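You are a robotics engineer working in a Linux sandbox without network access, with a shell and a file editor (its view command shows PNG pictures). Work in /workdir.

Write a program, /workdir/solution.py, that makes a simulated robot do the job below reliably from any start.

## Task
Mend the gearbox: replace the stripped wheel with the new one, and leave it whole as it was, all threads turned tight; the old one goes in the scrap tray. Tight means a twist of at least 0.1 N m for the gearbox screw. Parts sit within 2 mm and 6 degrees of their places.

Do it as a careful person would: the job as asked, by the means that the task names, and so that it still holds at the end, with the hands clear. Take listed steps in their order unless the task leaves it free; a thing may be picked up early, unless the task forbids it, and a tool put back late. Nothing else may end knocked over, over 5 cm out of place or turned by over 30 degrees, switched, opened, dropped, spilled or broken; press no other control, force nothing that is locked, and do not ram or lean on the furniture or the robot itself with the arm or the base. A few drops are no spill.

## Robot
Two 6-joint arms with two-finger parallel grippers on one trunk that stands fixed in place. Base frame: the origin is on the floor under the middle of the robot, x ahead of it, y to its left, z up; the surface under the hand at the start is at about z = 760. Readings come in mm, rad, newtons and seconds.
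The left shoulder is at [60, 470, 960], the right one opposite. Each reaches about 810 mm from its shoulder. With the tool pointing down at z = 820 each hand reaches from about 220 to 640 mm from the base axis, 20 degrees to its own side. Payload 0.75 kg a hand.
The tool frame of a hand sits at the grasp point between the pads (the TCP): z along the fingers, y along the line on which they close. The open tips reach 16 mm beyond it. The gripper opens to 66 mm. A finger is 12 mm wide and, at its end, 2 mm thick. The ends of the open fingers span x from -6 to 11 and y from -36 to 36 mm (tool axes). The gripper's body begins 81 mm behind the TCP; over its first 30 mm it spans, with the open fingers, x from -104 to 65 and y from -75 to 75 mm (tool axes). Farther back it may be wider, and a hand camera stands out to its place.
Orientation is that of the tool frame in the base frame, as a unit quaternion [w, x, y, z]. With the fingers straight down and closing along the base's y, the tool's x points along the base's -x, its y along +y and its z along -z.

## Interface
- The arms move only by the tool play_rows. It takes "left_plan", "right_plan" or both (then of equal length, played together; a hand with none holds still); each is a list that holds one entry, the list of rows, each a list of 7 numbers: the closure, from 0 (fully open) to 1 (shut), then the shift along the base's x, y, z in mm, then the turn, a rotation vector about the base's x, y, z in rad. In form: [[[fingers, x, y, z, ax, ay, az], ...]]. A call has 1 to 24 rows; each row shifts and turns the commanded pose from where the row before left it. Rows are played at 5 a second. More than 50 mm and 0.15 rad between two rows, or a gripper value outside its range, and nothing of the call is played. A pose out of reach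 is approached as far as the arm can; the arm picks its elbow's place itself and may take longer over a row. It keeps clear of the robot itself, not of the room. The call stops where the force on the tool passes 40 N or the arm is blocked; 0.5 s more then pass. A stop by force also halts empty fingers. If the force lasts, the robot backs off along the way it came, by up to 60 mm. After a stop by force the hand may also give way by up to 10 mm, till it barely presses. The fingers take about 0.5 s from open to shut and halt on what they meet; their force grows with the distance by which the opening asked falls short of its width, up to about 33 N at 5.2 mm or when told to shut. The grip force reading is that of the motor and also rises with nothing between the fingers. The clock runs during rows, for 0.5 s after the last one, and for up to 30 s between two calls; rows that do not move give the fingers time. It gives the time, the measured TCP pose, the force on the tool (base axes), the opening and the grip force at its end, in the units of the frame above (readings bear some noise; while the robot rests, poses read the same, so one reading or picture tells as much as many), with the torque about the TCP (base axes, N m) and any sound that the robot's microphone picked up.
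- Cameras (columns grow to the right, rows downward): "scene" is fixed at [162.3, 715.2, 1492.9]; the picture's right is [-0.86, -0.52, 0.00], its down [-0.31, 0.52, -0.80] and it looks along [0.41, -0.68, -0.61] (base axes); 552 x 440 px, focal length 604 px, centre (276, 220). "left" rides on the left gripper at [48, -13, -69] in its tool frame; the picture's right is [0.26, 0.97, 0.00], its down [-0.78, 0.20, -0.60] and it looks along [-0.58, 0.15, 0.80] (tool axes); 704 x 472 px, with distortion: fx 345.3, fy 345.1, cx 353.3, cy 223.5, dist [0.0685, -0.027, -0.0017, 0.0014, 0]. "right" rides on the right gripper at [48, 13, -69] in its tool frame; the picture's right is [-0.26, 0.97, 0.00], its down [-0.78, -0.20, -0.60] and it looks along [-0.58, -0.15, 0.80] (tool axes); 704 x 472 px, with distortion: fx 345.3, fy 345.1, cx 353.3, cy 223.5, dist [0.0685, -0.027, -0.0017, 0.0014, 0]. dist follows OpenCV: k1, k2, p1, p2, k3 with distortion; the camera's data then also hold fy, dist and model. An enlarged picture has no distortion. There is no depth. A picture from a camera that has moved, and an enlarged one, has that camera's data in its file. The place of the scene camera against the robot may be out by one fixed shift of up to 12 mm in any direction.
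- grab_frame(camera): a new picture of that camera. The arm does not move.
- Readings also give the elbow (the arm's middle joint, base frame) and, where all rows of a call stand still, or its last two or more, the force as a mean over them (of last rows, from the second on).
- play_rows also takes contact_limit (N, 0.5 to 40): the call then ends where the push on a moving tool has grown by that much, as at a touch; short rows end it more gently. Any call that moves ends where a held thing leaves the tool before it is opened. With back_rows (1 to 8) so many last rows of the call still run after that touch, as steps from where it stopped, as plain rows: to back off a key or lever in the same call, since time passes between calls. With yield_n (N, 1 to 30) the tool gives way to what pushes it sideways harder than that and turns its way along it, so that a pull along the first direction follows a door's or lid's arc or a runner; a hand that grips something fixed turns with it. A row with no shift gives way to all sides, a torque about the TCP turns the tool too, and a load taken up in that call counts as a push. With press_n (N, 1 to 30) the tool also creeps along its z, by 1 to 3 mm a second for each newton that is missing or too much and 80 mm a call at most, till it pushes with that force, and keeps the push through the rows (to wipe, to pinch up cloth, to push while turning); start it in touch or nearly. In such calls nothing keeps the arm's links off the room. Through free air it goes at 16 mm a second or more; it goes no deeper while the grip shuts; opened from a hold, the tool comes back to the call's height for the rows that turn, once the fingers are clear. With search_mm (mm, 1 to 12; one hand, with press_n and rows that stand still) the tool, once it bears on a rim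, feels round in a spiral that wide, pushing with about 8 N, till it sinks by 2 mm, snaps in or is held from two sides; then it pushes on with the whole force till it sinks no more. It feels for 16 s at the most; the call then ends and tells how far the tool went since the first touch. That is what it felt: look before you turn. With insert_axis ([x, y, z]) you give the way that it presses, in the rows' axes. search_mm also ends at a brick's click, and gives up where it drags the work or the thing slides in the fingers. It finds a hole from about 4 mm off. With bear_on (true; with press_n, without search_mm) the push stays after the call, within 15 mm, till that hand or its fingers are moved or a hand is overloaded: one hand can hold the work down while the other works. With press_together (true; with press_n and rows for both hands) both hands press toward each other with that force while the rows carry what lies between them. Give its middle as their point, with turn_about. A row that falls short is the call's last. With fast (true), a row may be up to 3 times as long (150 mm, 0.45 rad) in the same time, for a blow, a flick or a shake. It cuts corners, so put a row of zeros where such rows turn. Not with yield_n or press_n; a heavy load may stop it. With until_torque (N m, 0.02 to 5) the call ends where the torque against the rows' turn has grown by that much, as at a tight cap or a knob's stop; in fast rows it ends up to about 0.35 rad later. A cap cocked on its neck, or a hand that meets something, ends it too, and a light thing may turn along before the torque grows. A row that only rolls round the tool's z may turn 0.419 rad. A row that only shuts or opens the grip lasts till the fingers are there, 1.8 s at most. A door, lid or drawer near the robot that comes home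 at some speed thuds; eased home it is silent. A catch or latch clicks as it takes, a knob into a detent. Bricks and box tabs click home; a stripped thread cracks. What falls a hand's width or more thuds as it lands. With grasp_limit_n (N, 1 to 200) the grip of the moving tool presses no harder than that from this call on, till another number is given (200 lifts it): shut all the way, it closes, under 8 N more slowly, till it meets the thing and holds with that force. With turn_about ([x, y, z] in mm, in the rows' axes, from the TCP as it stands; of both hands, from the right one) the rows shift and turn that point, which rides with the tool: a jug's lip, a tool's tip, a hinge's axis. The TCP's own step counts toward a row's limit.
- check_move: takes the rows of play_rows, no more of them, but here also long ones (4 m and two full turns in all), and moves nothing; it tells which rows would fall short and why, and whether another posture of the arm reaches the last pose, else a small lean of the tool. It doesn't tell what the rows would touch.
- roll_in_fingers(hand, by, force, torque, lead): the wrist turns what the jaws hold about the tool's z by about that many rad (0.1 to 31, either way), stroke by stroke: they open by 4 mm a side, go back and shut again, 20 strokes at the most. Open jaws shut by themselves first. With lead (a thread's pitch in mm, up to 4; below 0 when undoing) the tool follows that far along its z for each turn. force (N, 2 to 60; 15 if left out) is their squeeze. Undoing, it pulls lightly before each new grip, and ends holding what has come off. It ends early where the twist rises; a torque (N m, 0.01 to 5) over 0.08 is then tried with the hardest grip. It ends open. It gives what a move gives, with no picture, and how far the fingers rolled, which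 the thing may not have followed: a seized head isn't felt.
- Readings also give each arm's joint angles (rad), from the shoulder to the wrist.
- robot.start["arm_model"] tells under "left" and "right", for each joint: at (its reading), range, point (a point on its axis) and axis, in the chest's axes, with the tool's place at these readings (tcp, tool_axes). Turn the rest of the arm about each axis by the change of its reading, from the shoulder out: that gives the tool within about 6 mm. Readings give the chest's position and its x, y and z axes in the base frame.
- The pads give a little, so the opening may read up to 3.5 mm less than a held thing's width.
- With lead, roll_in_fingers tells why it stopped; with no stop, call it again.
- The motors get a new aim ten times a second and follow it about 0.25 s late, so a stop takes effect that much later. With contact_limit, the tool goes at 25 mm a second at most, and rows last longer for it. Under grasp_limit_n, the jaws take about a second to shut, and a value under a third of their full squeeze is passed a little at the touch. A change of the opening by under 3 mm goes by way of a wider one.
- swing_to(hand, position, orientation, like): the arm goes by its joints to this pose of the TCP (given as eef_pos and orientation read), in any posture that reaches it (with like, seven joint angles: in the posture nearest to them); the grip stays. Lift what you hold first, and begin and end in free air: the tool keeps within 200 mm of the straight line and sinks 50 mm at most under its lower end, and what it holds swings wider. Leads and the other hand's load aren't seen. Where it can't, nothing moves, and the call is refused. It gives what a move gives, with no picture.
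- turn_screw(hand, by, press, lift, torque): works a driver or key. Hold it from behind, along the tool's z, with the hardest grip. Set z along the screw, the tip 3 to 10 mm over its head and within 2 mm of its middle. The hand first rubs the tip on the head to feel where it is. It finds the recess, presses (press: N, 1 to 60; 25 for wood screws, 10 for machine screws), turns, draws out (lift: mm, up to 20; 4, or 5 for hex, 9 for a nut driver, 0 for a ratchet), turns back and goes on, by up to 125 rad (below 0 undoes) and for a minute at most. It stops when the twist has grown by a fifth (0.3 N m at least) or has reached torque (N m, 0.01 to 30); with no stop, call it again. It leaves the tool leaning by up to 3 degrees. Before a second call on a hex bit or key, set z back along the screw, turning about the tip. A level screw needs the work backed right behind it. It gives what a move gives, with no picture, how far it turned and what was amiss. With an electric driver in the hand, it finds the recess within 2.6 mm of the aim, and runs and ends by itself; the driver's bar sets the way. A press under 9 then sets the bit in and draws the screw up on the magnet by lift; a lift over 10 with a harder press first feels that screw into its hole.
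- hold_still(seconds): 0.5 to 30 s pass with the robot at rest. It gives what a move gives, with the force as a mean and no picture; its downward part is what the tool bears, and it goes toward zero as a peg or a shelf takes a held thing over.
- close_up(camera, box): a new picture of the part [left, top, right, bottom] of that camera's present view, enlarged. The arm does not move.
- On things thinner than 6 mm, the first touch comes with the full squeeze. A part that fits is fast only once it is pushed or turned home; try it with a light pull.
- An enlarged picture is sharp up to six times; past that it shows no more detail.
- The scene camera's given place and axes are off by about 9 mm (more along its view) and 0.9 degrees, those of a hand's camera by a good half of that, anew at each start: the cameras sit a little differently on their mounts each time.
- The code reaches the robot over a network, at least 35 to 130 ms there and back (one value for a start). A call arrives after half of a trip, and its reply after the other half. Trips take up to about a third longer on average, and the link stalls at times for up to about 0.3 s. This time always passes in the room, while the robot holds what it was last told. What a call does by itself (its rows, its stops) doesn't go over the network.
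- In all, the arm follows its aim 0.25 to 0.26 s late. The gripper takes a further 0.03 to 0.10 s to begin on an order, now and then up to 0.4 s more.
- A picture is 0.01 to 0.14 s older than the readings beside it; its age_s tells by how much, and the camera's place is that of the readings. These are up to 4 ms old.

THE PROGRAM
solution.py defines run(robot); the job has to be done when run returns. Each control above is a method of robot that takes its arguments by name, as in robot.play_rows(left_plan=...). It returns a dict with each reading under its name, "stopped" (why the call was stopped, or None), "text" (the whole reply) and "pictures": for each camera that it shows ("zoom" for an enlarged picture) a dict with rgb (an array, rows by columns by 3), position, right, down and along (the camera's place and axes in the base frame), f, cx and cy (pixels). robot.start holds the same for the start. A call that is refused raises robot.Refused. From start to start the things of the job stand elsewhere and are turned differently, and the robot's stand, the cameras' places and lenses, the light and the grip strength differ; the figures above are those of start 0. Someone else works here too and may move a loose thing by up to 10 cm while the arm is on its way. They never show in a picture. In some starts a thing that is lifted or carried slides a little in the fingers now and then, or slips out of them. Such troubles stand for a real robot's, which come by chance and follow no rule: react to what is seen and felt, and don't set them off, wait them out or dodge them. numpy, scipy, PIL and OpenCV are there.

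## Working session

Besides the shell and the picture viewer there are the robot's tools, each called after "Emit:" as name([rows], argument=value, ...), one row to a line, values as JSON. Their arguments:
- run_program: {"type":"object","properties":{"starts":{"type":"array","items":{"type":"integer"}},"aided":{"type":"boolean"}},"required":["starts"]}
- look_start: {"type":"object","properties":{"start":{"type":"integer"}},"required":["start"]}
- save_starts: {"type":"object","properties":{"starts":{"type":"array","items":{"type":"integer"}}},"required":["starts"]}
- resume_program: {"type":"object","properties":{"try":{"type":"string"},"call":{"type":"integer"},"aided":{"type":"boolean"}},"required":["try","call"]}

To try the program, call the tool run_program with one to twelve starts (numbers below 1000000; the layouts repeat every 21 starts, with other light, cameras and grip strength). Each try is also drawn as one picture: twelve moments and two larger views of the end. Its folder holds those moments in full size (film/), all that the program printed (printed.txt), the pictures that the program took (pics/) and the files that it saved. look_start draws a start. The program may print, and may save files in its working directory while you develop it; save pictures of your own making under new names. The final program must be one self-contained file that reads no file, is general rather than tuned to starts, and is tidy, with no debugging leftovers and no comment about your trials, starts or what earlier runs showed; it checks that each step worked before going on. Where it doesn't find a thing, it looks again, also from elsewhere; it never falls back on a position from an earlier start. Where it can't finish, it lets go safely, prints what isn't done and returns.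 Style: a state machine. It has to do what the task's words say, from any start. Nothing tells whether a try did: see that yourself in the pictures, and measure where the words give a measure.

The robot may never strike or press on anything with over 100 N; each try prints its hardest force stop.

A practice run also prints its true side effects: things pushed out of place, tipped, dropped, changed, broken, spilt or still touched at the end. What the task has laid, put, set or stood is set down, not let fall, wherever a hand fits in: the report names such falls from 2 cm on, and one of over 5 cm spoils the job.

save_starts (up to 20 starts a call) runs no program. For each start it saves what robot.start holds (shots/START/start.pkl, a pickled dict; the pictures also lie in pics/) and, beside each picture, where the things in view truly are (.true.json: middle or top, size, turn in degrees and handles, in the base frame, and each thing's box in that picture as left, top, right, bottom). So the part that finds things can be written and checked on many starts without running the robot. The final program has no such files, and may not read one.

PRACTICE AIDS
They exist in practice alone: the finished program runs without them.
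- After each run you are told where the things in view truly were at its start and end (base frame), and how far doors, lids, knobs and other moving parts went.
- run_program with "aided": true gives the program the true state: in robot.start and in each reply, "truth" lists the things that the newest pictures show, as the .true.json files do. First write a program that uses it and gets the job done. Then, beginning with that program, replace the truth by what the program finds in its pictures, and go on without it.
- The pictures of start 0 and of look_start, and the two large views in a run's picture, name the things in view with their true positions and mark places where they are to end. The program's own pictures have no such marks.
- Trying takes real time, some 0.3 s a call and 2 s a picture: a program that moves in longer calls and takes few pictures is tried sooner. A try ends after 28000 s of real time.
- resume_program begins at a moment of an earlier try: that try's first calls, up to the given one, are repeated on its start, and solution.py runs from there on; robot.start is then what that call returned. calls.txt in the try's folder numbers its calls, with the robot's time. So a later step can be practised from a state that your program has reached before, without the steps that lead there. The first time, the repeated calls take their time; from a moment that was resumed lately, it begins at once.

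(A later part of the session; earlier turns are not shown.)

```bash
cd /workdir; cat src/e_screws.py src/f_job.py
```

```text
# ---------------------------------------------------------------- a screw, turned between the fingertips

TURN = 2 * np.pi
THREAD = 6.0  # mm that a screw travels from tight to free, one a turn
HEAD_TOP, HEAD_WIDTH = 46.8, 9.7
PAUSE, HOVER = 4.0, 15.0  # the fingertips pause so far above the ear, and hover so far above that
WIDE, NARROW = 22.0, 14.5
SHORT_STROKE = 0.95
BRISK, SLOW = 0.4, 0.05  # rad a row


def arc(first, last, pace=BRISK):
    return np.linspace(first, last, int(abs(last - first) / pace) + 2)[1:]


class Screw:
    """One of the cover's screws. Once undone, it stays hanging in the cover's ear."""

    def __init__(self, arm, place):
        self.arm, self.place, self.azimuth = arm, place * [1, 1, 0], arm.azimuth(place)
        self.top, self.shift, self.angle = HEAD_TOP, np.zeros(3), None
        self.choose_stance()

    def choose_stance(self):
        """The least lean that reaches the screw, and the roll angles at which the fingers have room to open."""
        for self.lean in np.radians(np.arange(0, 14, 0.5)):
            if self.arm.reaches(self.pose(0), bend=0.58):
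                break
        else:
            raise Trouble("a screw is out of reach")
        self.angles = [angle for angle in np.linspace(-2.9, 2.9, 117)
                       if abs(np.sin(self.azimuth + angle - bearing(self.place))) < 0.48]

    def pose(self, angle, height=PAUSE):
        """The tool round the head at a roll angle, with its fingertips that high over the cover's ear."""
        point = self.place + UP * (EAR_TOP + height + 5)
        return hand_pose(point, self.azimuth, self.lean, angle, grip=(2.5, 0, TIP_Z - 5))

    def span(self, angle):
        """The angles at which to grip and to let go, for a stroke of that angle or as near it as can be."""
        return min(((first, last) for first in self.angles for last in self.angles),
                   key=lambda pair: abs(pair[1] - pair[0] - angle) + 0.01 * abs(sum(pair)))

    def sight_head(self):
        """A close view, and the middle of the head's top if it is as high as reckoned."""
        guess = frame(self.place + UP * self.top)
        view = self.arm.look_closely(guess[:3, 3], 150)
        votes, head = view.likely_places(HEAD, guess, 8, 0.15, 1)[0]
        if votes < 0.25:
            raise Trouble("a screw's head is not to be seen")
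        return view, head[:3, 3]

    def rise(self):
        """Find the head from two sides; tells how far it stands above its seat."""
        arm, across, total = self.arm, [], 0
        for roll in (-1.45, 1.45)[::1 if arm.joints[ROLL] < 0 else -1]:
            arm.travel(self.pose(roll), gap=30, above=HOVER + 3)
            view, point = self.sight_head()
            ray = point - view.pose[:3, 3]
            across.append(np.eye(3) - np.outer(ray, ray) / (ray @ ray))
            total = total + across[-1] @ point
        top = np.linalg.solve(sum(across), total)
        if norm(across[-1] @ (top - point)) > 1.5 or not -2 < top[2] - HEAD_TOP < THREAD + 4:
            raise Trouble("two views of a screw disagree")
        self.place, self.top, self.angle = top * [1, 1, 0], top[2], None
        self.choose_stance()
        return self.top - HEAD_TOP

    def lift_off(self):
        """The path on which the fingers open wide and leave the head."""
        return [WIDE, WIDE] + [self.arm.nudged(self.arm.joints, UP * height) for height in (8, 18)]

    def hover(self, angle):
        """Bring the open fingers over the head at that angle and see where it is now. Gives the pattern of its recess."""
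        arm = self.arm
        if self.angle is None:
            arm.travel(self.pose(angle), gap=WIDE, above=HOVER)
        else:
            goal = arm.nudged(arm.joints_for(self.pose(angle)), UP * HOVER)
            arm.go(self.lift_off() + [goal + np.eye(6)[ROLL] * (roll - goal[ROLL])
                                      for roll in arc(arm.joints[ROLL], goal[ROLL])])
        arm.swing_to(arm.joints)
        view, top = self.sight_head()
        if norm(top[:2] - self.place[:2]) > 4:
            raise Trouble("a screw is not where it was")
        self.place, self.angle = self.place + 0.7 * (top * [1, 1, 0] - self.place), angle
        gray = view.from_above(top, 2.9, 0.1)[0].mean(axis=2)
        return cv2.GaussianBlur(gray, None, 1) - cv2.GaussianBlur(gray, None, 6)

    def grip(self):
        """Come down wide round the head, narrow the fingers, stand them on the cover's ear and shut them."""
        arm, target = self.arm, self.pose(self.angle, 0)
        for depth in (2.5, 4, 4):
            self.shift = arm.come_down(self.pose(self.angle), HOVER, within=(2.2, 1.5, 2.5), shift=self.shift)
            arm.go([NARROW, arm.nudged(arm.joints, arm.miss(target) + UP * (self.shift[2] - depth))])
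            if arm.is_at(target, within=(3, 2.5, 2.2)):
                arm.set_gap(0)
                if abs(arm.gap - HEAD_WIDTH) < 1.8:
                    return
            arm.go(self.lift_off())
        raise Trouble("the fingers get no hold of a screw's head")

    def stroke(self, last, pace=BRISK):
        """From the hover: grip the head and turn it to that angle. Tells whether the fingers stayed on it."""
        arm, first = self.arm, self.angle
        self.grip()
        head = carry(inv(arm.tool), self.place + UP * self.top) * [1, 0, 1]
        arm.trace([arm.rolled(angle, head) for angle in arc(0, last - first, pace)])
        self.top = np.clip(self.top + (last - first) / TURN, HEAD_TOP, HEAD_TOP + THREAD)
        self.angle = last
        return arm.gap > HEAD_WIDTH - 1.8

    def turn(self, turns):
        """Turn by about so many turns, outward if above 0."""
        left = turns * TURN
        while left * np.sign(turns) > 1.2:
            first, last = self.span(left)
            self.hover(first)
            self.stroke(last)
            left -= last - first
        if self.angle is not None:
            self.arm.go(self.lift_off())

    def undo(self):
        for _ in range(4):
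            left = THREAD - self.rise()
            if left < 1.8:
                return self.turn(max(left, 0) + 0.8)
            self.turn(left + 0.2)
        raise Trouble("a screw does not come out")

    def run_in(self):
        """Turn the screw in till about a turn or less is left."""
        for _ in range(4):
            turns = min(self.rise() - 0.7, THREAD - 0.5)
            if turns < 0.9:
                return
            self.turn(-turns)
        raise Trouble("a screw does not go in")

    def tighten(self):
        """Short strokes, till the head stands still while the fingers, at full squeeze, slip round it; then slow ones."""
        first, last = self.span(-SHORT_STROKE)
        before, slips = self.hover(first), 0
        for _ in range(24):
            kept = self.stroke(last)
            after = self.hover(first)
            still = cv2.matchTemplate(before, after[4:-4, 4:-4], cv2.TM_CCOEFF_NORMED).max() > 0.85
            before, slips = after, slips + kept if still else 0
            if slips == 2:
                break
        else:
            raise Trouble("a screw keeps turning")
        for _ in range(3):
            self.stroke(last, SLOW)
            self.hover(first)
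        if self.rise() > 1.8:
            raise Trouble("a screw is stuck above its seat")


# ---------------------------------------------------------------- finding and moving the parts

BOARD_HEIGHT = 772.0
CARRY_HEIGHT = 76.0
# Where each camera first looks at the board from: the point below the hand, its height, the hand's roll.
SURVEY = {"right": [((0, -70), 170, 0.0), ((10, -130), 150, 1.7), ((-10, -90), 140, -1.7), ((-20, -50), 115, 0.3)],
          "left": [((10, 70), 170, 0.0), ((20, 130), 150, -1.7), ((10, 90), 140, 1.7), ((10, 50), 115, -0.3)]}
SEARCH = [(20, 200), (110, 180), (-40, 110), (80, 300), (-60, 280), (90, 40), (0, 0), (-50, -120), (90, -140), (60, -270)]
LEVEL = [2, 2, .4, .02, .02, .1]
TILTED = [4, 4, 6, .2, .2, .1]
SEATED = [.5, .5, 3, .03, .03, .03]
HELD = [3, .7, 3, .02, .1, .03]
SLID = [4, .7, 4, .05, .3, .1]


def recognised(view, part, fit, share=0.6):
    radius, height = part.face
    x, y = fit.pose[:2, 3]
    return (fit.share > share and fit.count > 0.3 * len(part.shape.points) and -160 < x < 185 and abs(y) < 420
            and view.colour(carry(fit.pose, drum(0, 0, height, height, radius))) == part.colour)


def lying_flat(part, pose):
    """The pose made level, at the height at which the part can lie there."""
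    point = pose[:3, 3] * [1, 1, 0]
    if part is TRAY or np.abs(point - TRAY_PLACE).max() < 45:
        height = TRAY_PLACE[2]
    elif norm(point) < 20:
        height = part.seat
    else:
        height = 0 if np.all(np.abs(point - BOARD_MIDDLE)[:2] < np.array(BOARD_SIZE) / 2) else -BOARD_THICKNESS
    return frame(point + UP * height, UP * yaw_of(pose))


def spot(view, part, guess, half):
    """The pose of a part in a view, sought in a square round a guess; None if it is not there."""
    def merit(fit):
        return fit.score - 10 * abs(np.sin(yaw_of(fit.pose) - yaw_of(guess)))

    if part is TRAY:
        view = view.in_red()
    seeds = [guess] + [pose for _, pose in view.likely_places(part.shape, guess, half, 1, 3)]
    seeds = [lying_flat(part, seed) for seed in seeds]
    if part.symmetry == 2:
        seeds = [seed @ frame(turn=UP * yaw) for seed in seeds for yaw in np.arange(12) * np.pi / 12]
    fits = sorted((Fit([view], part.shape, seed, LEVEL, reaches=(5, 3)) for seed in seeds), key=merit, reverse=True)
    level = [fit for fit in fits if recognised(view, part, fit)]
    if level and level[0].share > 0.8:
        return level[0].pose
    tilted = [Fit([view], part.shape, fit.guess, TILTED, starts=12, reaches=(10, 6)) for fit in fits[:3]]
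    ranked = [(merit(fit) + 6, fit) for fit in level] + [(merit(fit), fit) for fit in tilted if recognised(view, part, fit)]
    return max(ranked, key=lambda entry: entry[0])[1].pose if ranked else None


def spot_around(view, part, point, half):
    """The pose of a part that lies on the board or on the table beside it."""
    poses = (spot(view, part, frame((*point, height)), half) for height in (0, -BOARD_THICKNESS))
    return next((pose for pose in poses if pose is not None), None)


class Bench:
    """Both arms, and what is known of where the parts are."""

    def __init__(self, robot):
        self.robot = robot
        self.arms = {name: Arm(robot, name) for name in ("right", "left")}
        self.at_work = None
        self.held = None
        self.gearbox = frame(turn=UP * EAR_BEARING)
        self.places = {part: self.seat(part) for part in (COVER, RING, OLD_WHEEL)}
        self.places[TRAY] = frame(TRAY_PLACE)
        self.taken = []

    def seat(self, part):
        return raised(self.gearbox, part.seat)

    def use(self, arm):
        """Park the other arm, so that this one has the room."""
        if self.at_work not in (None, arm):
            self.at_work.travel(self.at_work.rest_pose())
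        self.at_work = arm
        return arm

    def nearest_arm(self, *points):
        return min(self.arms.values(), key=lambda arm: max(arm.distance(point) for point in points))

    # -- looking

    def locate_kit(self, attempt):
        """Find the board, and teach each arm from several views where it truly is. Each attempt looks from other places."""
        self.use(None)
        pictures = {}
        for arm in self.arms.values():
            arm.forget()
            if attempt:
                point = np.array([260 + 15 * attempt, arm.side * (230 - 15 * attempt), 1075])
                arm.travel(hand_pose(point, 0.2 * (-1) ** attempt), gap=FULL_GAP)
            pictures[arm] = [arm.picture() if attempt else arm.first_picture]
        views = {arm: arm.view_of(pictures[arm][0]) for arm in self.arms.values()}
        kit = find_board(views.values(), BOARD_HEIGHT)
        for arm, view in views.items():
            arm.rough_kit = kit
            arm.sight_board(view)
            arm.swing_to(arm.joints_for(arm.rest_pose()))
        for arm in self.arms.values():
            self.use(arm)
            sightings = 0
            for point, height, roll in SURVEY[arm.name]:
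                away = np.r_[point, 0] - arm.shoulder * [1, 1, 0]
                place = arm.shoulder * [1, 1, 0] + away * min(1, 545 / norm(away)) + UP * (height + 8 * attempt)
                arm.travel(hand_pose(place, bearing(away), roll=roll + 0.3 * np.sin(2 * attempt)), gap=FULL_GAP)
                pictures[arm].append(arm.picture())
                sightings += arm.sight_board(arm.view_of(pictures[arm][-1]))
            if sightings < 3 or not arm.sight_fingers(pictures[arm]):
                raise Trouble(f"the {arm.name} camera does not make out the board and the fingers")

    def look_at(self, arm, point, roll=0.0, distance=76):
        point = np.r_[point[:2], max(point[2], 30)]

        def outlook(lean):
            return [hand_pose(point, arm.azimuth(point), lean, roll, grip=(18 - 0.3 * distance, 0, distance))]

        self.use(arm).travel(*outlook(arm.least_lean(outlook)), gap=FULL_GAP)
        return arm.look()

    def look_for(self, arm, part, guess):
        def view_of(pose):
            return self.look_at(arm, pose[:3, 3] + UP * part.height / 2, distance=140 if part is TRAY else 76)

        inside = part is not COVER and norm(guess[:2, 3]) < 20
        view = self.open_gearbox(arm) if inside else view_of(guess)
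        if inside and self.is_seated(part, view):
            return self.seat(part)
        pose = spot(view, part, guess, 25)
        if pose is None:
            pose = spot_around(view, part, guess[:2, 3], 130)
            if pose is not None:
                pose = spot(view_of(pose), part, pose, 25)
        return pose

    def search(self, part, around):
        """Places where wide views from one lookout after the other seem to show the part."""
        for roll in (0.0, 1.7, -1.7):
            for point in sorted(SEARCH, key=lambda point: norm(point - around[:2])):
                view = self.look_at(self.nearest_arm(np.r_[point, 0]), np.r_[point, 0], roll, distance=150)
                pose = spot_around(view, part, point, 200)
                if pose is not None:
                    yield pose

    def find(self, part, arm):
        """Where the part is now, as this arm sees it: looks where it was last, and then all over the board."""
        last = self.places.get(part)
        pose = None if last is None else self.look_for(arm, part, last)
        candidates = self.search(part, np.array(SEARCH[0]) if last is None else last[:3, 3])
        while pose is None:
            guess = next(candidates, None)
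            if guess is None:
                raise Trouble(f"the {part.name} is nowhere to be seen")
            pose = self.look_for(arm, part, guess)
        self.places[part] = pose
        return pose

    def open_gearbox(self, arm):
        """A view into the gearbox, which also tells how it stands in its cradle."""
        for roll in (0.0, 0.6, -0.6):
            view = self.look_at(arm, UP * 40, roll)
            fit = Fit([view], HOUSING, self.gearbox, [1.5, 1.5, .2, .003, .003, .02], starts=8)
            if fit.share > 0.48 and fit.count > 60:
                self.gearbox = frame(fit.pose[:3, 3] * [1, 1, 0], UP * yaw_of(fit.pose))
                return view
        raise Trouble("the open gearbox is not to be made out")

    def is_seated(self, part, view):
        fit = Fit([view], part.shape, self.seat(part), SEATED, starts=4)
        return recognised(view, part, fit, 0.48) and norm(fit.step[:3]) < 1.8 and norm(fit.step[3:]) < 0.06

    def free_place(self, part, yaws):
        """A pose on the board, at one of these yaws, that leaves room round the part and is near the gearbox."""
        def discs(thing, pose):
            return [(*carry(pose, (x, 0, 0))[:2], radius) for x, radius in thing.footprint]

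        others = np.array(FIXTURES + self.taken + [disc for other, pose in self.places.items() if other is not part
                                                   for disc in discs(other, pose)])

        def merit(pose):
            room = min((norm(others[:, :2] - (x, y), axis=1) - others[:, 2] - radius).min()
                       for x, y, radius in discs(part, pose))
            return min(room, 22) - 0.03 * norm(pose[:2, 3])

        rim = part.footprint[0][1]
        return max((frame((x, y, 0), UP * yaw) for yaw in yaws
                    for x in np.arange(rim - 88, 115, 6) for y in np.arange(70, 298 - rim, 6)), key=merit)

    def tray_floor(self, yaw=0.0):
        return frame(self.places[TRAY][:3, 3], UP * yaw)

    # -- handling

    def take(self, arm, part, target, azimuth):
        """Pick a part up from where it was just seen, such that at the target the fingers will lean along the azimuth."""
        def swerve(pose):
            return abs(wrapped(yaw_of(pose) - yaw_of(target) + azimuth - arm.azimuth(pose[:3, 3])))

        def grasp(lean):
            return grasp_pose(UP * part.tips, azimuth - yaw_of(target), lean)

        source = min((self.places[part] @ frame(turn=UP * TURN * k / part.symmetry) for k in range(part.symmetry)),
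                     key=swerve)
        stations = (source, target, aloft(source), aloft(target))
        lean = arm.least_lean(lambda lean: [pose @ grasp(lean) for pose in stations])
        self.pick(arm, part, source, source @ grasp(lean))

    def pick(self, arm, part, pose, tool):
        rise = part.height - part.tips + 10
        self.use(arm).travel(raised(tool, rise + 8), gap=part.width + 14)
        arm.come_down(tool, rise, within=(2, 2.5, 1.4))
        arm.set_gap(0)
        if abs(arm.gap - part.width) > 2.5:
            raise Trouble(f"the fingers missed the {part.name}")
        in_hand = inv(arm.tool) @ pose
        in_hand[1, 3] = (inv(tool) @ pose)[1, 3]
        self.held = (part, in_hand)
        self.lift()

    def lift(self):
        arm, (part, in_hand) = self.at_work, self.held
        rise = CARRY_HEIGHT - (arm.tool @ in_hand)[2, 3]
        if rise > 0:
            arm.glide(*[raised(arm.tool, z) for z in np.linspace(0, rise, int(rise / 15) + 2)[1:]])
        self.check_grip()

    def check_grip(self):
        part = self.held[0]
        if abs(self.at_work.gap - part.width) > 3:
            raise Trouble(f"the {part.name} has left the fingers")

    def check_hold(self):
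        """Make sure that the part is still in the fingers, and see how it sits there."""
        arm, (part, in_hand) = self.at_work, self.held
        self.check_grip()
        view = arm.look_closely(carry(arm.tool, TIP), 280) if part is RING else arm.view_of(arm.picture())
        for spread, starts in ((HELD, 12), (SLID, 60)):
            fit = Fit([view], part.shape, arm.tool @ in_hand, spread, pivot=arm.tool @ frame((3, 0, 13)),
                      starts=starts, reaches=(16, 10, 6))
            if fit.share > 0.6:
                self.held = (part, inv(arm.tool) @ fit.pose)
                return True
        return False

    def carry_to(self, target):
        arm, (part, in_hand) = self.at_work, self.held
        start = aloft(arm.tool @ in_hand)
        way = step_between(start, aloft(target))
        count = int(norm(way[:3]) / 45) + 1
        arm.swing_to(arm.joints)
        arm.glide(*[stepped(start, way * k / count) @ inv(in_hand) for k in range(1, count + 1)])

    def lay_down(self, target):
        """Carry the held part to a free place, and let go once it rests there."""
        arm, part = self.at_work, self.held[0]
        self.carry_to(target)
        self.check_hold()
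        tool = target @ inv(self.held[1])
        shift = arm.come_down(raised(tool, 10), 16, within=(3, 3, 3))
        if self.lower(frame(shift) @ tool, 10) > 5:
            self.taken.append((*target[:2, 3], 20))
            raise Trouble(f"something is in the way of the {part.name}")
        self.release()

    def insert(self, target):
        """Carry the held part over the gearbox, bring it down to its seat and let go."""
        arm, part = self.at_work, self.held[0]
        self.carry_to(target)
        for nudge in [np.zeros(3)] + [1.3 * heading(k * TURN / 3) * (part is not RING) for k in range(3)]:
            if not self.check_hold():
                raise Trouble(f"the {part.name} sits badly in the fingers")
            tool = frame(nudge) @ target @ inv(self.held[1])
            aim = frame(arm.come_down(raised(tool, part.entry + 5), 16, within=(0.9, 0.8, 2))) @ tool
            if part is RING:
                # Pressed, the thin ring would cock: it is set over the shaft's tip and slides the last few mm.
                arm.glide(raised(aim, part.entry - 1.5))
                if arm.is_at(raised(tool, part.entry - 1.5), within=(1.2, 1.2, 1.5)):
                    return self.release()
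            elif self.lower(aim, part.entry + 5) < 2.2:
                return self.release()
            self.lift()
        raise Trouble(f"the {part.name} does not go down to its place")

    def lower(self, tool, height):
        """Go down to a pose in steps and press lightly; tells how far above it the hand has come to a halt."""
        arm = self.at_work
        for z in np.linspace(height, -3, int((height + 3) / 9) + 2)[1:]:
            arm.glide(raised(tool, z))
            if -arm.miss(raised(tool, z))[2] > 4.5:
                break
        return -arm.miss(tool)[2]

    def release(self):
        arm, (part, in_hand) = self.at_work, self.held
        self.places[part], self.held = arm.tool @ in_hand, None
        arm.set_gap(part.width + 12)
        arm.glide(raised(arm.tool, part.height - part.tips + 20))

    def let_go(self):
        """Set down what is held, free the fingers and lift them clear."""
        arm = self.at_work
        for way in (self.set_aside, self.set_down):
            if self.held is not None and abs(arm.gap - self.held[0].width) < 3:
                try:
                    way(arm, *self.held)
                except (Trouble, self.robot.Refused) as trouble:
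                    print(f"setting down: {trouble}")
        if self.held is not None:
            part, in_hand = self.held
            self.places[part], self.held = frame((arm.tool @ in_hand)[:3, 3] * [1, 1, 0]), None
        if arm is not None:
            arm.trace([min(max(arm.gap + 5, 14), FULL_GAP), arm.nudged(arm.joints, UP * 30)])

    def set_aside(self, arm, part, in_hand):
        yaw = yaw_of(arm.tool @ in_hand)
        self.lift()
        self.lay_down(self.tray_floor(yaw) if part is OLD_WHEEL else self.free_place(part, [yaw]))

    def set_down(self, arm, part, in_hand):
        height = (arm.tool @ in_hand)[2, 3]
        self.lower(raised(arm.tool, -height), height)
        self.release()


def aloft(pose):
    return raised(pose, CARRY_HEIGHT - pose[2, 3])
```

```bash
cd /workdir; cat src/g_states.py; cat harness.py dev_full.py; cat dv.sh ed.py build.sh
```

```text
# ---------------------------------------------------------------- the state machine

class State(Enum):
    LOCATE = "find the gearbox"
    UNDO_SCREWS = "undo the screws"
    COVER_OFF = "take off the cover"
    RING_OFF = "take off the thrust ring"
    SCRAP_WHEEL = "put the stripped wheel in the scrap tray"
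    WHEEL_ON = "fit the new wheel"
    RING_ON = "fit the thrust ring"
    COVER_ON = "fit the cover"
    DO_UP_SCREWS = "turn the screws tight"
    CLEAR = "take the hands away"
    DONE = "done"


TRIES = 7


class Job:
    """Each state does its step, checks it and names the next; after a Trouble it is entered afresh."""

    def __init__(self, robot):
        self.bench = Bench(robot)
        self.left, self.right = self.bench.arms["left"], self.bench.arms["right"]
        self.state = State.LOCATE
        self.failures = Counter()
        self.screws, self.undone, self.tight = [], set(), set()

    def run(self):
        while self.state is not State.DONE:
            try:
                self.state = self.step()
            except (Trouble, self.bench.robot.Refused) as trouble:
                print(f"{self.state.value}: {trouble}")
                self.failures[self.state] += 1
                self.bench.let_go()
                if self.failures[self.state] == TRIES:
                    return self.give_up()
        print("The gearbox is mended.")

    def step(self):
        return getattr(self, self.state.name.lower())()

    def give_up(self):
        states = list(State)
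        print("Not done: " + "; ".join(state.value for state in states[states.index(self.state):-1]))
        try:
            self.bench.use(None)
        except (Trouble, self.bench.robot.Refused) as trouble:
            print(f"{State.CLEAR.value}: {trouble}")

    def locate(self):
        bench = self.bench
        bench.locate_kit(self.failures[State.LOCATE])
        cover = bench.find(COVER, self.left)
        yaw = EAR_BEARING + wrapped(2 * (yaw_of(cover) - EAR_BEARING)) / 2
        bench.gearbox = frame(cover[:3, 3] * [1, 1, 0], UP * yaw)
        places = carry(bench.gearbox, [(EAR_RADIUS, 0, 0), (-EAR_RADIUS, 0, 0)])
        self.screws = [Screw(bench.nearest_arm(place), place) for place in places]
        return State.UNDO_SCREWS

    def undo_screws(self):
        for screw in sorted(self.screws, key=lambda screw: screw.arm is self.left):
            if screw not in self.undone:
                self.bench.use(screw.arm)
                screw.undo()
                self.undone.add(screw)
        return State.COVER_OFF

    def take_off(self, part):
        bench, arm = self.bench, self.left
        if norm(bench.find(part, arm)[:2, 3]) < 70:
            yaw = yaw_of(bench.gearbox)
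            place = bench.free_place(part, yaw + np.array([0.0, 0.4, 0.8]))
            bench.take(arm, part, place, arm.azimuth(np.zeros(3)) + yaw_of(place) - yaw)
            bench.lay_down(place)
            if norm(bench.find(part, arm)[:2, 3]) < 70:
                raise Trouble(f"the {part.name} is still on the gearbox")

    def cover_off(self):
        self.bench.find(NEW_WHEEL, self.left)
        self.take_off(COVER)
        return State.RING_OFF

    def ring_off(self):
        self.take_off(RING)
        return State.SCRAP_WHEEL

    def scrap_wheel(self):
        bench, arm = self.bench, self.right
        bench.find(TRAY, arm)
        bench.find(OLD_WHEEL, arm)
        bench.take(arm, OLD_WHEEL, bench.tray_floor(), np.pi / 2)
        bench.lay_down(bench.tray_floor())
        wheel, tray = bench.find(OLD_WHEEL, arm), bench.find(TRAY, arm)
        if np.abs(carry(inv(tray), wheel[:3, 3])).max() > 18 or tilt_of(wheel) > 0.15:
            raise Trouble("the stripped wheel does not lie in the tray")
        return State.WHEEL_ON

    def fit(self, part):
        bench, arm = self.bench, self.left
        if not self.is_seated(part):
            bench.find(part, arm)
            bench.take(arm, part, bench.seat(part), arm.azimuth(np.zeros(3)))
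            bench.insert(bench.seat(part))
            if not self.is_seated(part):
                raise Trouble(f"the {part.name} does not sit in its place")

    def is_seated(self, part):
        bench = self.bench
        if part is COVER and norm(bench.places[COVER][:2, 3]) < 20:
            return bench.is_seated(part, bench.look_at(self.left, UP * 50))
        return bench.is_seated(part, bench.open_gearbox(self.left))

    def wheel_on(self):
        self.fit(NEW_WHEEL)
        return State.RING_ON

    def ring_on(self):
        self.fit(RING)
        return State.COVER_ON

    def cover_on(self):
        self.fit(COVER)
        return State.DO_UP_SCREWS

    def do_up_screws(self):
        for screw in sorted(self.screws, key=lambda screw: screw.arm is self.right):
            if screw not in self.tight:
                self.bench.use(screw.arm)
                screw.run_in()
                screw.tighten()
                self.tight.add(screw)
        return State.CLEAR

    def clear(self):
        self.bench.use(None)
        return State.DONE


def run(robot):
    Job(robot).run()
import sys,pickle,time,os,traceback,copyreg,functools
sys.path.insert(0,'/workdir')
import numpy as np, cv2, lib, viz
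from lib import *
def part_by_name(n): return {p.name:p for p in (COVER,RING,OLD_WHEEL,NEW_WHEEL,TRAY)}[n]
copyreg.pickle(Part,lambda p:(part_by_name,(p.name,)))
LOG=open('dev.txt','w',buffering=1) if os.path.basename(os.getcwd())!='workdir' else sys.stdout
def log(*a): print(f'[{SPY.n} {SPY.t:.0f}]',*a,file=LOG)
def say(*a): log(*a); print(f'[{SPY.n}]',*a,flush=True)
lib.print=say
class Spy:
    def __init__(s,robot,n=0):
        s._r=robot; s.start=robot.start; s.Refused=robot.Refused; s.n=n; s.t=0; s.log=[]; s.last=None; s.truth=None; s.origin=None
        s.see(robot.start)
    def see(s,r):
        if r.get('truth'):
            s.truth=r['truth']
            for t in s.truth:
                if t['name']=='gearbox kit board': s.origin=np.array([t['centre'][0]-40,t['centre'][1]+20,772])
    def __getattr__(s,name):
        f=getattr(s._r,name)
        def call(**k):
            try: r=f(**k)
            except s.Refused as e: log('REFUSED',name,e); raise
            s.n+=1; s.t=r.get('time_s',s.t); s.last=r; s.see(r)
            if r.get('stopped'): log(f'STOP {name}:',r['stopped'])
            text=' / '.join(l for l in r['text'].split('\n') if not l.startswith(('left_','right_','chest','time_s','left joints','right joints','truth')))
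            if any(w in text for w in('out of reach','sound','heard','thud','click','crack')): log(f'{name}:',text[:300])
            s.log.append((s.n,name,k,{a:b for a,b in r.items() if a not in('pictures','truth')}))
            return r
        return call
def show(v,items=(),tag=''):
    cv2.imwrite(f'v{SPY.n:04d}_{tag}.jpg',viz.draw(v,items,f'{SPY.n} {tag}'),[1,88])
def keep(v,tag,**extra):
    d=dict(v.__dict__); d['rgb']=v.rgb.astype(np.uint8); d.pop('gray'); d.pop('fit',None); d.pop('picture',None); d['hidden']=np.packbits(v.hidden); d.update(extra)
    pickle.dump(d,open(f'k{SPY.n:04d}_{tag}.pkl','wb'))
NAMES={'cover':'gearbox cover','thrust ring':'brass thrust ring','stripped wheel':'stripped wheel','new wheel':'wheel','scrap tray':'scrap tray'}
def truth(name):
    return ' '.join('T(%d,%d,%d y%d t%d)'%(*(np.array(t['centre'][:2])-SPY.origin[:2]),t['foot_top_z'][name=='gearbox screw']-772,t['yaw'],t['tilt']) for t in SPY.truth or [] if t['name']==NAMES.get(name,name) and SPY.origin is not None and 'centre' in t)
def P(pose): return 'None' if pose is None else '(%.1f,%.1f,%.1f y%.1f t%.1f)'%(*pose[:3,3],np.degrees(yaw_of(pose)),np.degrees(tilt_of(pose)))
def V(v): return '('+','.join('%.1f'%x for x in v)+')'
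def patch(owner,name):
    f=getattr(owner,name)
    def deco(g):
        setattr(owner,name,lambda *a,**k:g(f,*a,**k))
    return deco
FITS=[]
@patch(Fit,'__init__')
def _(f,s,*a,**k): f(s,*a,**k); FITS.append(s); del FITS[:-80]
def fit_of(pose):
    return next((x for x in FITS[::-1] if x.pose is pose),None)
def F(x): return '' if x is None else f'n{x.count} s{x.share:.2f} dev{norm(x.deviation):.1f}'
def tint(v,part,pose): r,h=part.face; return v.colour(carry(pose,drum(0,0,h,h,r)))
@patch(Arm,'sight_board')
def _(f,s,v):
    before=s.true_camera(s.joints,s.errors); ok=f(s,v); x=FITS[-1]
    tip=lambda c:carry(c@inv(s.mount(s.errors)),(4,0,16)); seen=inv(x.pose)@before
    log(f'   board {s.name} {ok} {F(x)} innov',V(tip(seen)-tip(before)),'resid',V(tip(seen)-tip(s.true_camera(s.joints,s.errors))))
    if JOB.state is State.LOCATE or not ok: show(v,[(BOARD,np.eye(4) if ok else x.pose)],'board')
    return ok
@patch(Arm,'sight_fingers')
def _(f,s,p):
    e=s.errors.copy(); ok=f(s,p); log('   fingers',s.name,ok,F(FITS[-1]),'change',V(s.errors[6:9]-e[6:9]),V((s.errors[9:12]-e[9:12])*1e3),'off',V(s.errors[:6]*1e3)); return ok
@patch(lib,'spot')
def _(f,v,part,guess,half):
    t=time.process_time(); pose=f(v,part,guess,half); log('  spot',part.name,half,P(pose),F(fit_of(pose)),tint(v,part,pose) if pose is not None else '',truth(part.name),'%.1fs'%(time.process_time()-t))
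    show(v,[(part.shape,guess if pose is None else pose)],'spot'); keep(v,'spot',guess=guess,half=half,part=part.name); return pose
@patch(Bench,'open_gearbox')
def _(f,s,arm):
    v=f(s,arm); log('  housing',P(s.gearbox),F(FITS[-1])); return v
@patch(Bench,'is_seated')
def _(f,s,part,v):
    ok=f(s,part,v); x=FITS[-1]; log('  seated',part.name,ok,P(x.pose),F(x),tint(v,part,x.pose),truth(part.name)); show(v,[(part.shape,x.pose)],'seated'); keep(v,'seated',guess=s.seat(part),part=part.name); return ok
@patch(Bench,'check_hold')
def _(f,s):
    part,before=s.held; r=f(s); x=FITS[-1]; log('  hold',part.name,r,'gap',s.at_work.gap,P(x.pose),F(x),'step',V(x.step*[1,1,1,57,57,57]),truth(part.name)); show(x.views[0],[(part.shape,x.pose)],'hold'); keep(x.views[0],'hold',guess=x.guess,pivot=x.pivot,part=part.name); return r
@patch(Bench,'pick')
def _(f,s,arm,part,pose,tool):
    log('  pick',part.name,P(pose),'lean %.1f'%np.degrees(np.pi-tilt_of(tool))); f(s,arm,part,pose,tool); log('  picked gap',arm.gap,'F',arm.reply[arm.name+'_wrist_force'])
@patch(Bench,'lower')
def _(f,s,tool,h):
    r=f(s,tool,h); a=s.at_work; log('  lowered %.1f'%r,P(a.tool@s.held[1]),'F',a.reply[a.name+'_wrist_force'],'gap',a.gap); return r
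@patch(Bench,'release')
def _(f,s):
    a=s.at_work; log('  release',s.held[0].name,P(a.tool@s.held[1])); f(s)
@patch(Arm,'come_down')
def _(f,s,tool,*a,**k):
    n=SPY.n
    try: r=f(s,tool,*a,**k); return r
    finally: SPY.n-n==1 and s.gap<26 and s.gap>20 and JOB.bench.held is None or log('   down x%d'%(SPY.n-n),'miss',V(s.miss(tool)),'shift',V(locals().get('r',())),'F',s.reply[s.name+'_wrist_force'],'bend %.2f'%s.joints[2])
@patch(Screw,'__init__')
def _(f,s,arm,place):
    f(s,arm,place); log('  screw',V(place),arm.name,'dist %.0f'%arm.distance(place),'lean %.0f'%np.degrees(s.lean),'span',V(s.span(7)),V(s.span(-.95)))
@patch(Screw,'sight_head')
def _(f,s):
    v,p=f(s); log('   head',V(p-s.place)); show(v,[(HEAD,frame(p))],'head'); return v,p
@patch(Screw,'rise')
def _(f,s):
    r=f(s); log('  rise %.2f'%r,'top %.2f'%(s.top),V(s.place),truth('gearbox screw')); return r
@patch(Screw,'stroke')
def _(f,s,last,*pace):
    first=s.angle; n=len(SPY.log); r=f(s,last,*pace); h=s.arm.name; a,b=SPY.log[-2][3],SPY.log[-1][3]
    log('  stroke %.2f..%.2f'%(first,last),*pace,r,'gap',a[h+'_finger_gap'],b[h+'_finger_gap'],'grip',b[h+'_gripper_force'],'end',V(s.arm.miss(s.pose(last,0))),'F',b[h+'_wrist_force'],'M',b[h+'_torque'][2]); return r
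@patch(Screw,'grip')
def _(f,s):
    n=SPY.n; a=s.arm
    try: f(s)
    finally: log('   land x%d'%(SPY.n-n-2),'miss',V(a.miss(s.pose(s.angle,0))),'shift',V(s.shift),'F',a.reply[a.name+'_wrist_force'],'gap',a.gap,'bend %.2f'%a.joints[2])
LAST={}
@patch(Screw,'hover')
def _(f,s,a):
    r=f(s,a)
    if id(s) in LAST: log('  ncc %.2f'%cv2.matchTemplate(LAST[id(s)],r[4:-4,4:-4],cv2.TM_CCOEFF_NORMED).max(),V(s.place),truth('gearbox screw'))
    LAST[id(s)]=r; return r
STOP_AT=None; MAX_FAIL=7
class Halt(Exception): pass
@patch(Job,'step')
def _(f,s):
    _state(); log('=====',s.state.name); print(f'{s.state.value[:0]}{list(State).index(s.state)}@{SPY.n}',end=' ')
    if s.state is STOP_AT or sum(s.failures.values())>=MAX_FAIL: raise Halt
    return f(s)
JOB=None
def _state():
    job=JOB
    if job is None or SPY.n in SPY.states: return
    b=job.bench; r=b.robot; b.robot=None; old={}
    for n,a in b.arms.items(): a.robot=None; old[n]=a.reply,a.first_picture; a.first_picture=None; a.reply={k:v for k,v in a.reply.items() if k not in('pictures','truth')}
    try: SPY.states[SPY.n]=pickle.dumps(job)
    finally:
        b.robot=r
        for n,a in b.arms.items(): a.robot=r; a.reply,a.first_picture=old[n]
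for _n in('swing_to','picture'):
    @patch(Arm,_n)
    def _(f,s,*a,**k): _state(); return f(s,*a,**k)
def begin(robot,run=None,n=None):
    global SPY,JOB
    if run is None:
        SPY=Spy(robot); SPY.states={}; JOB=Job(SPY)
    else:
        first,origin=pickle.load(open(f'/workdir/runs/{run}/first.pkl','rb'))
        states={k:v for k,v in pickle.load(open(f'/workdir/runs/{run}/states.pkl','rb')).items() if k<=n}; job=pickle.loads(states.pop(n))
        SPY=Spy(robot,n); SPY.states=states; job.bench.robot=SPY; SPY.origin=origin
        for a in job.bench.arms.values():
            a.robot=SPY; a.first_picture=first[a.name]
            if a.name+'_eef_pos' in robot.start: a.take(robot.start)
        JOB=job
    pickle.dump(({n:a.first_picture for n,a in JOB.bench.arms.items()},SPY.origin),open('first.pkl','wb'))
    return JOB
def end():
    _state(); pickle.dump(SPY.states,open('states.pkl','wb')); pickle.dump(SPY.log,open('log.pkl','wb')); say('END t %.0f cpu %.0f'%(SPY.t,time.process_time()))
def guarded(f):
    def run(robot):
        try: f(robot)
        except Halt: pass
        except Exception: traceback.print_exc(file=sys.stdout); traceback.print_exc(file=LOG)
        finally: end()
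    return run
import sys; sys.path.insert(0,'/workdir')
import harness
@harness.guarded
def run(robot):
    harness.begin(robot).run()
#!/bin/bash
# dv.sh run_start pattern-to-drop
cut -c1-${W:-175} /workdir/runs/$1/dev.txt | grep -v 'board .* True' | grep -Ev "${2:-zzzz}"
def edit(p,*pairs):
    s=open(p).read()
    for a,b in pairs:
        assert s.count(a)==1,(p,a,s.count(a))
        s=s.replace(a,b)
    open(p,'w').write(s)
def cut(p,a,b,new=''):
    s=open(p).read(); assert s.count(a)==1,(a,s.count(a)); i=s.index(a); j=s.index(b,i); open(p,'w').write(s[:i]+new+s[j:])
#!/bin/bash
cd /workdir; cat src/[a-z]_*.py > lib.py
```

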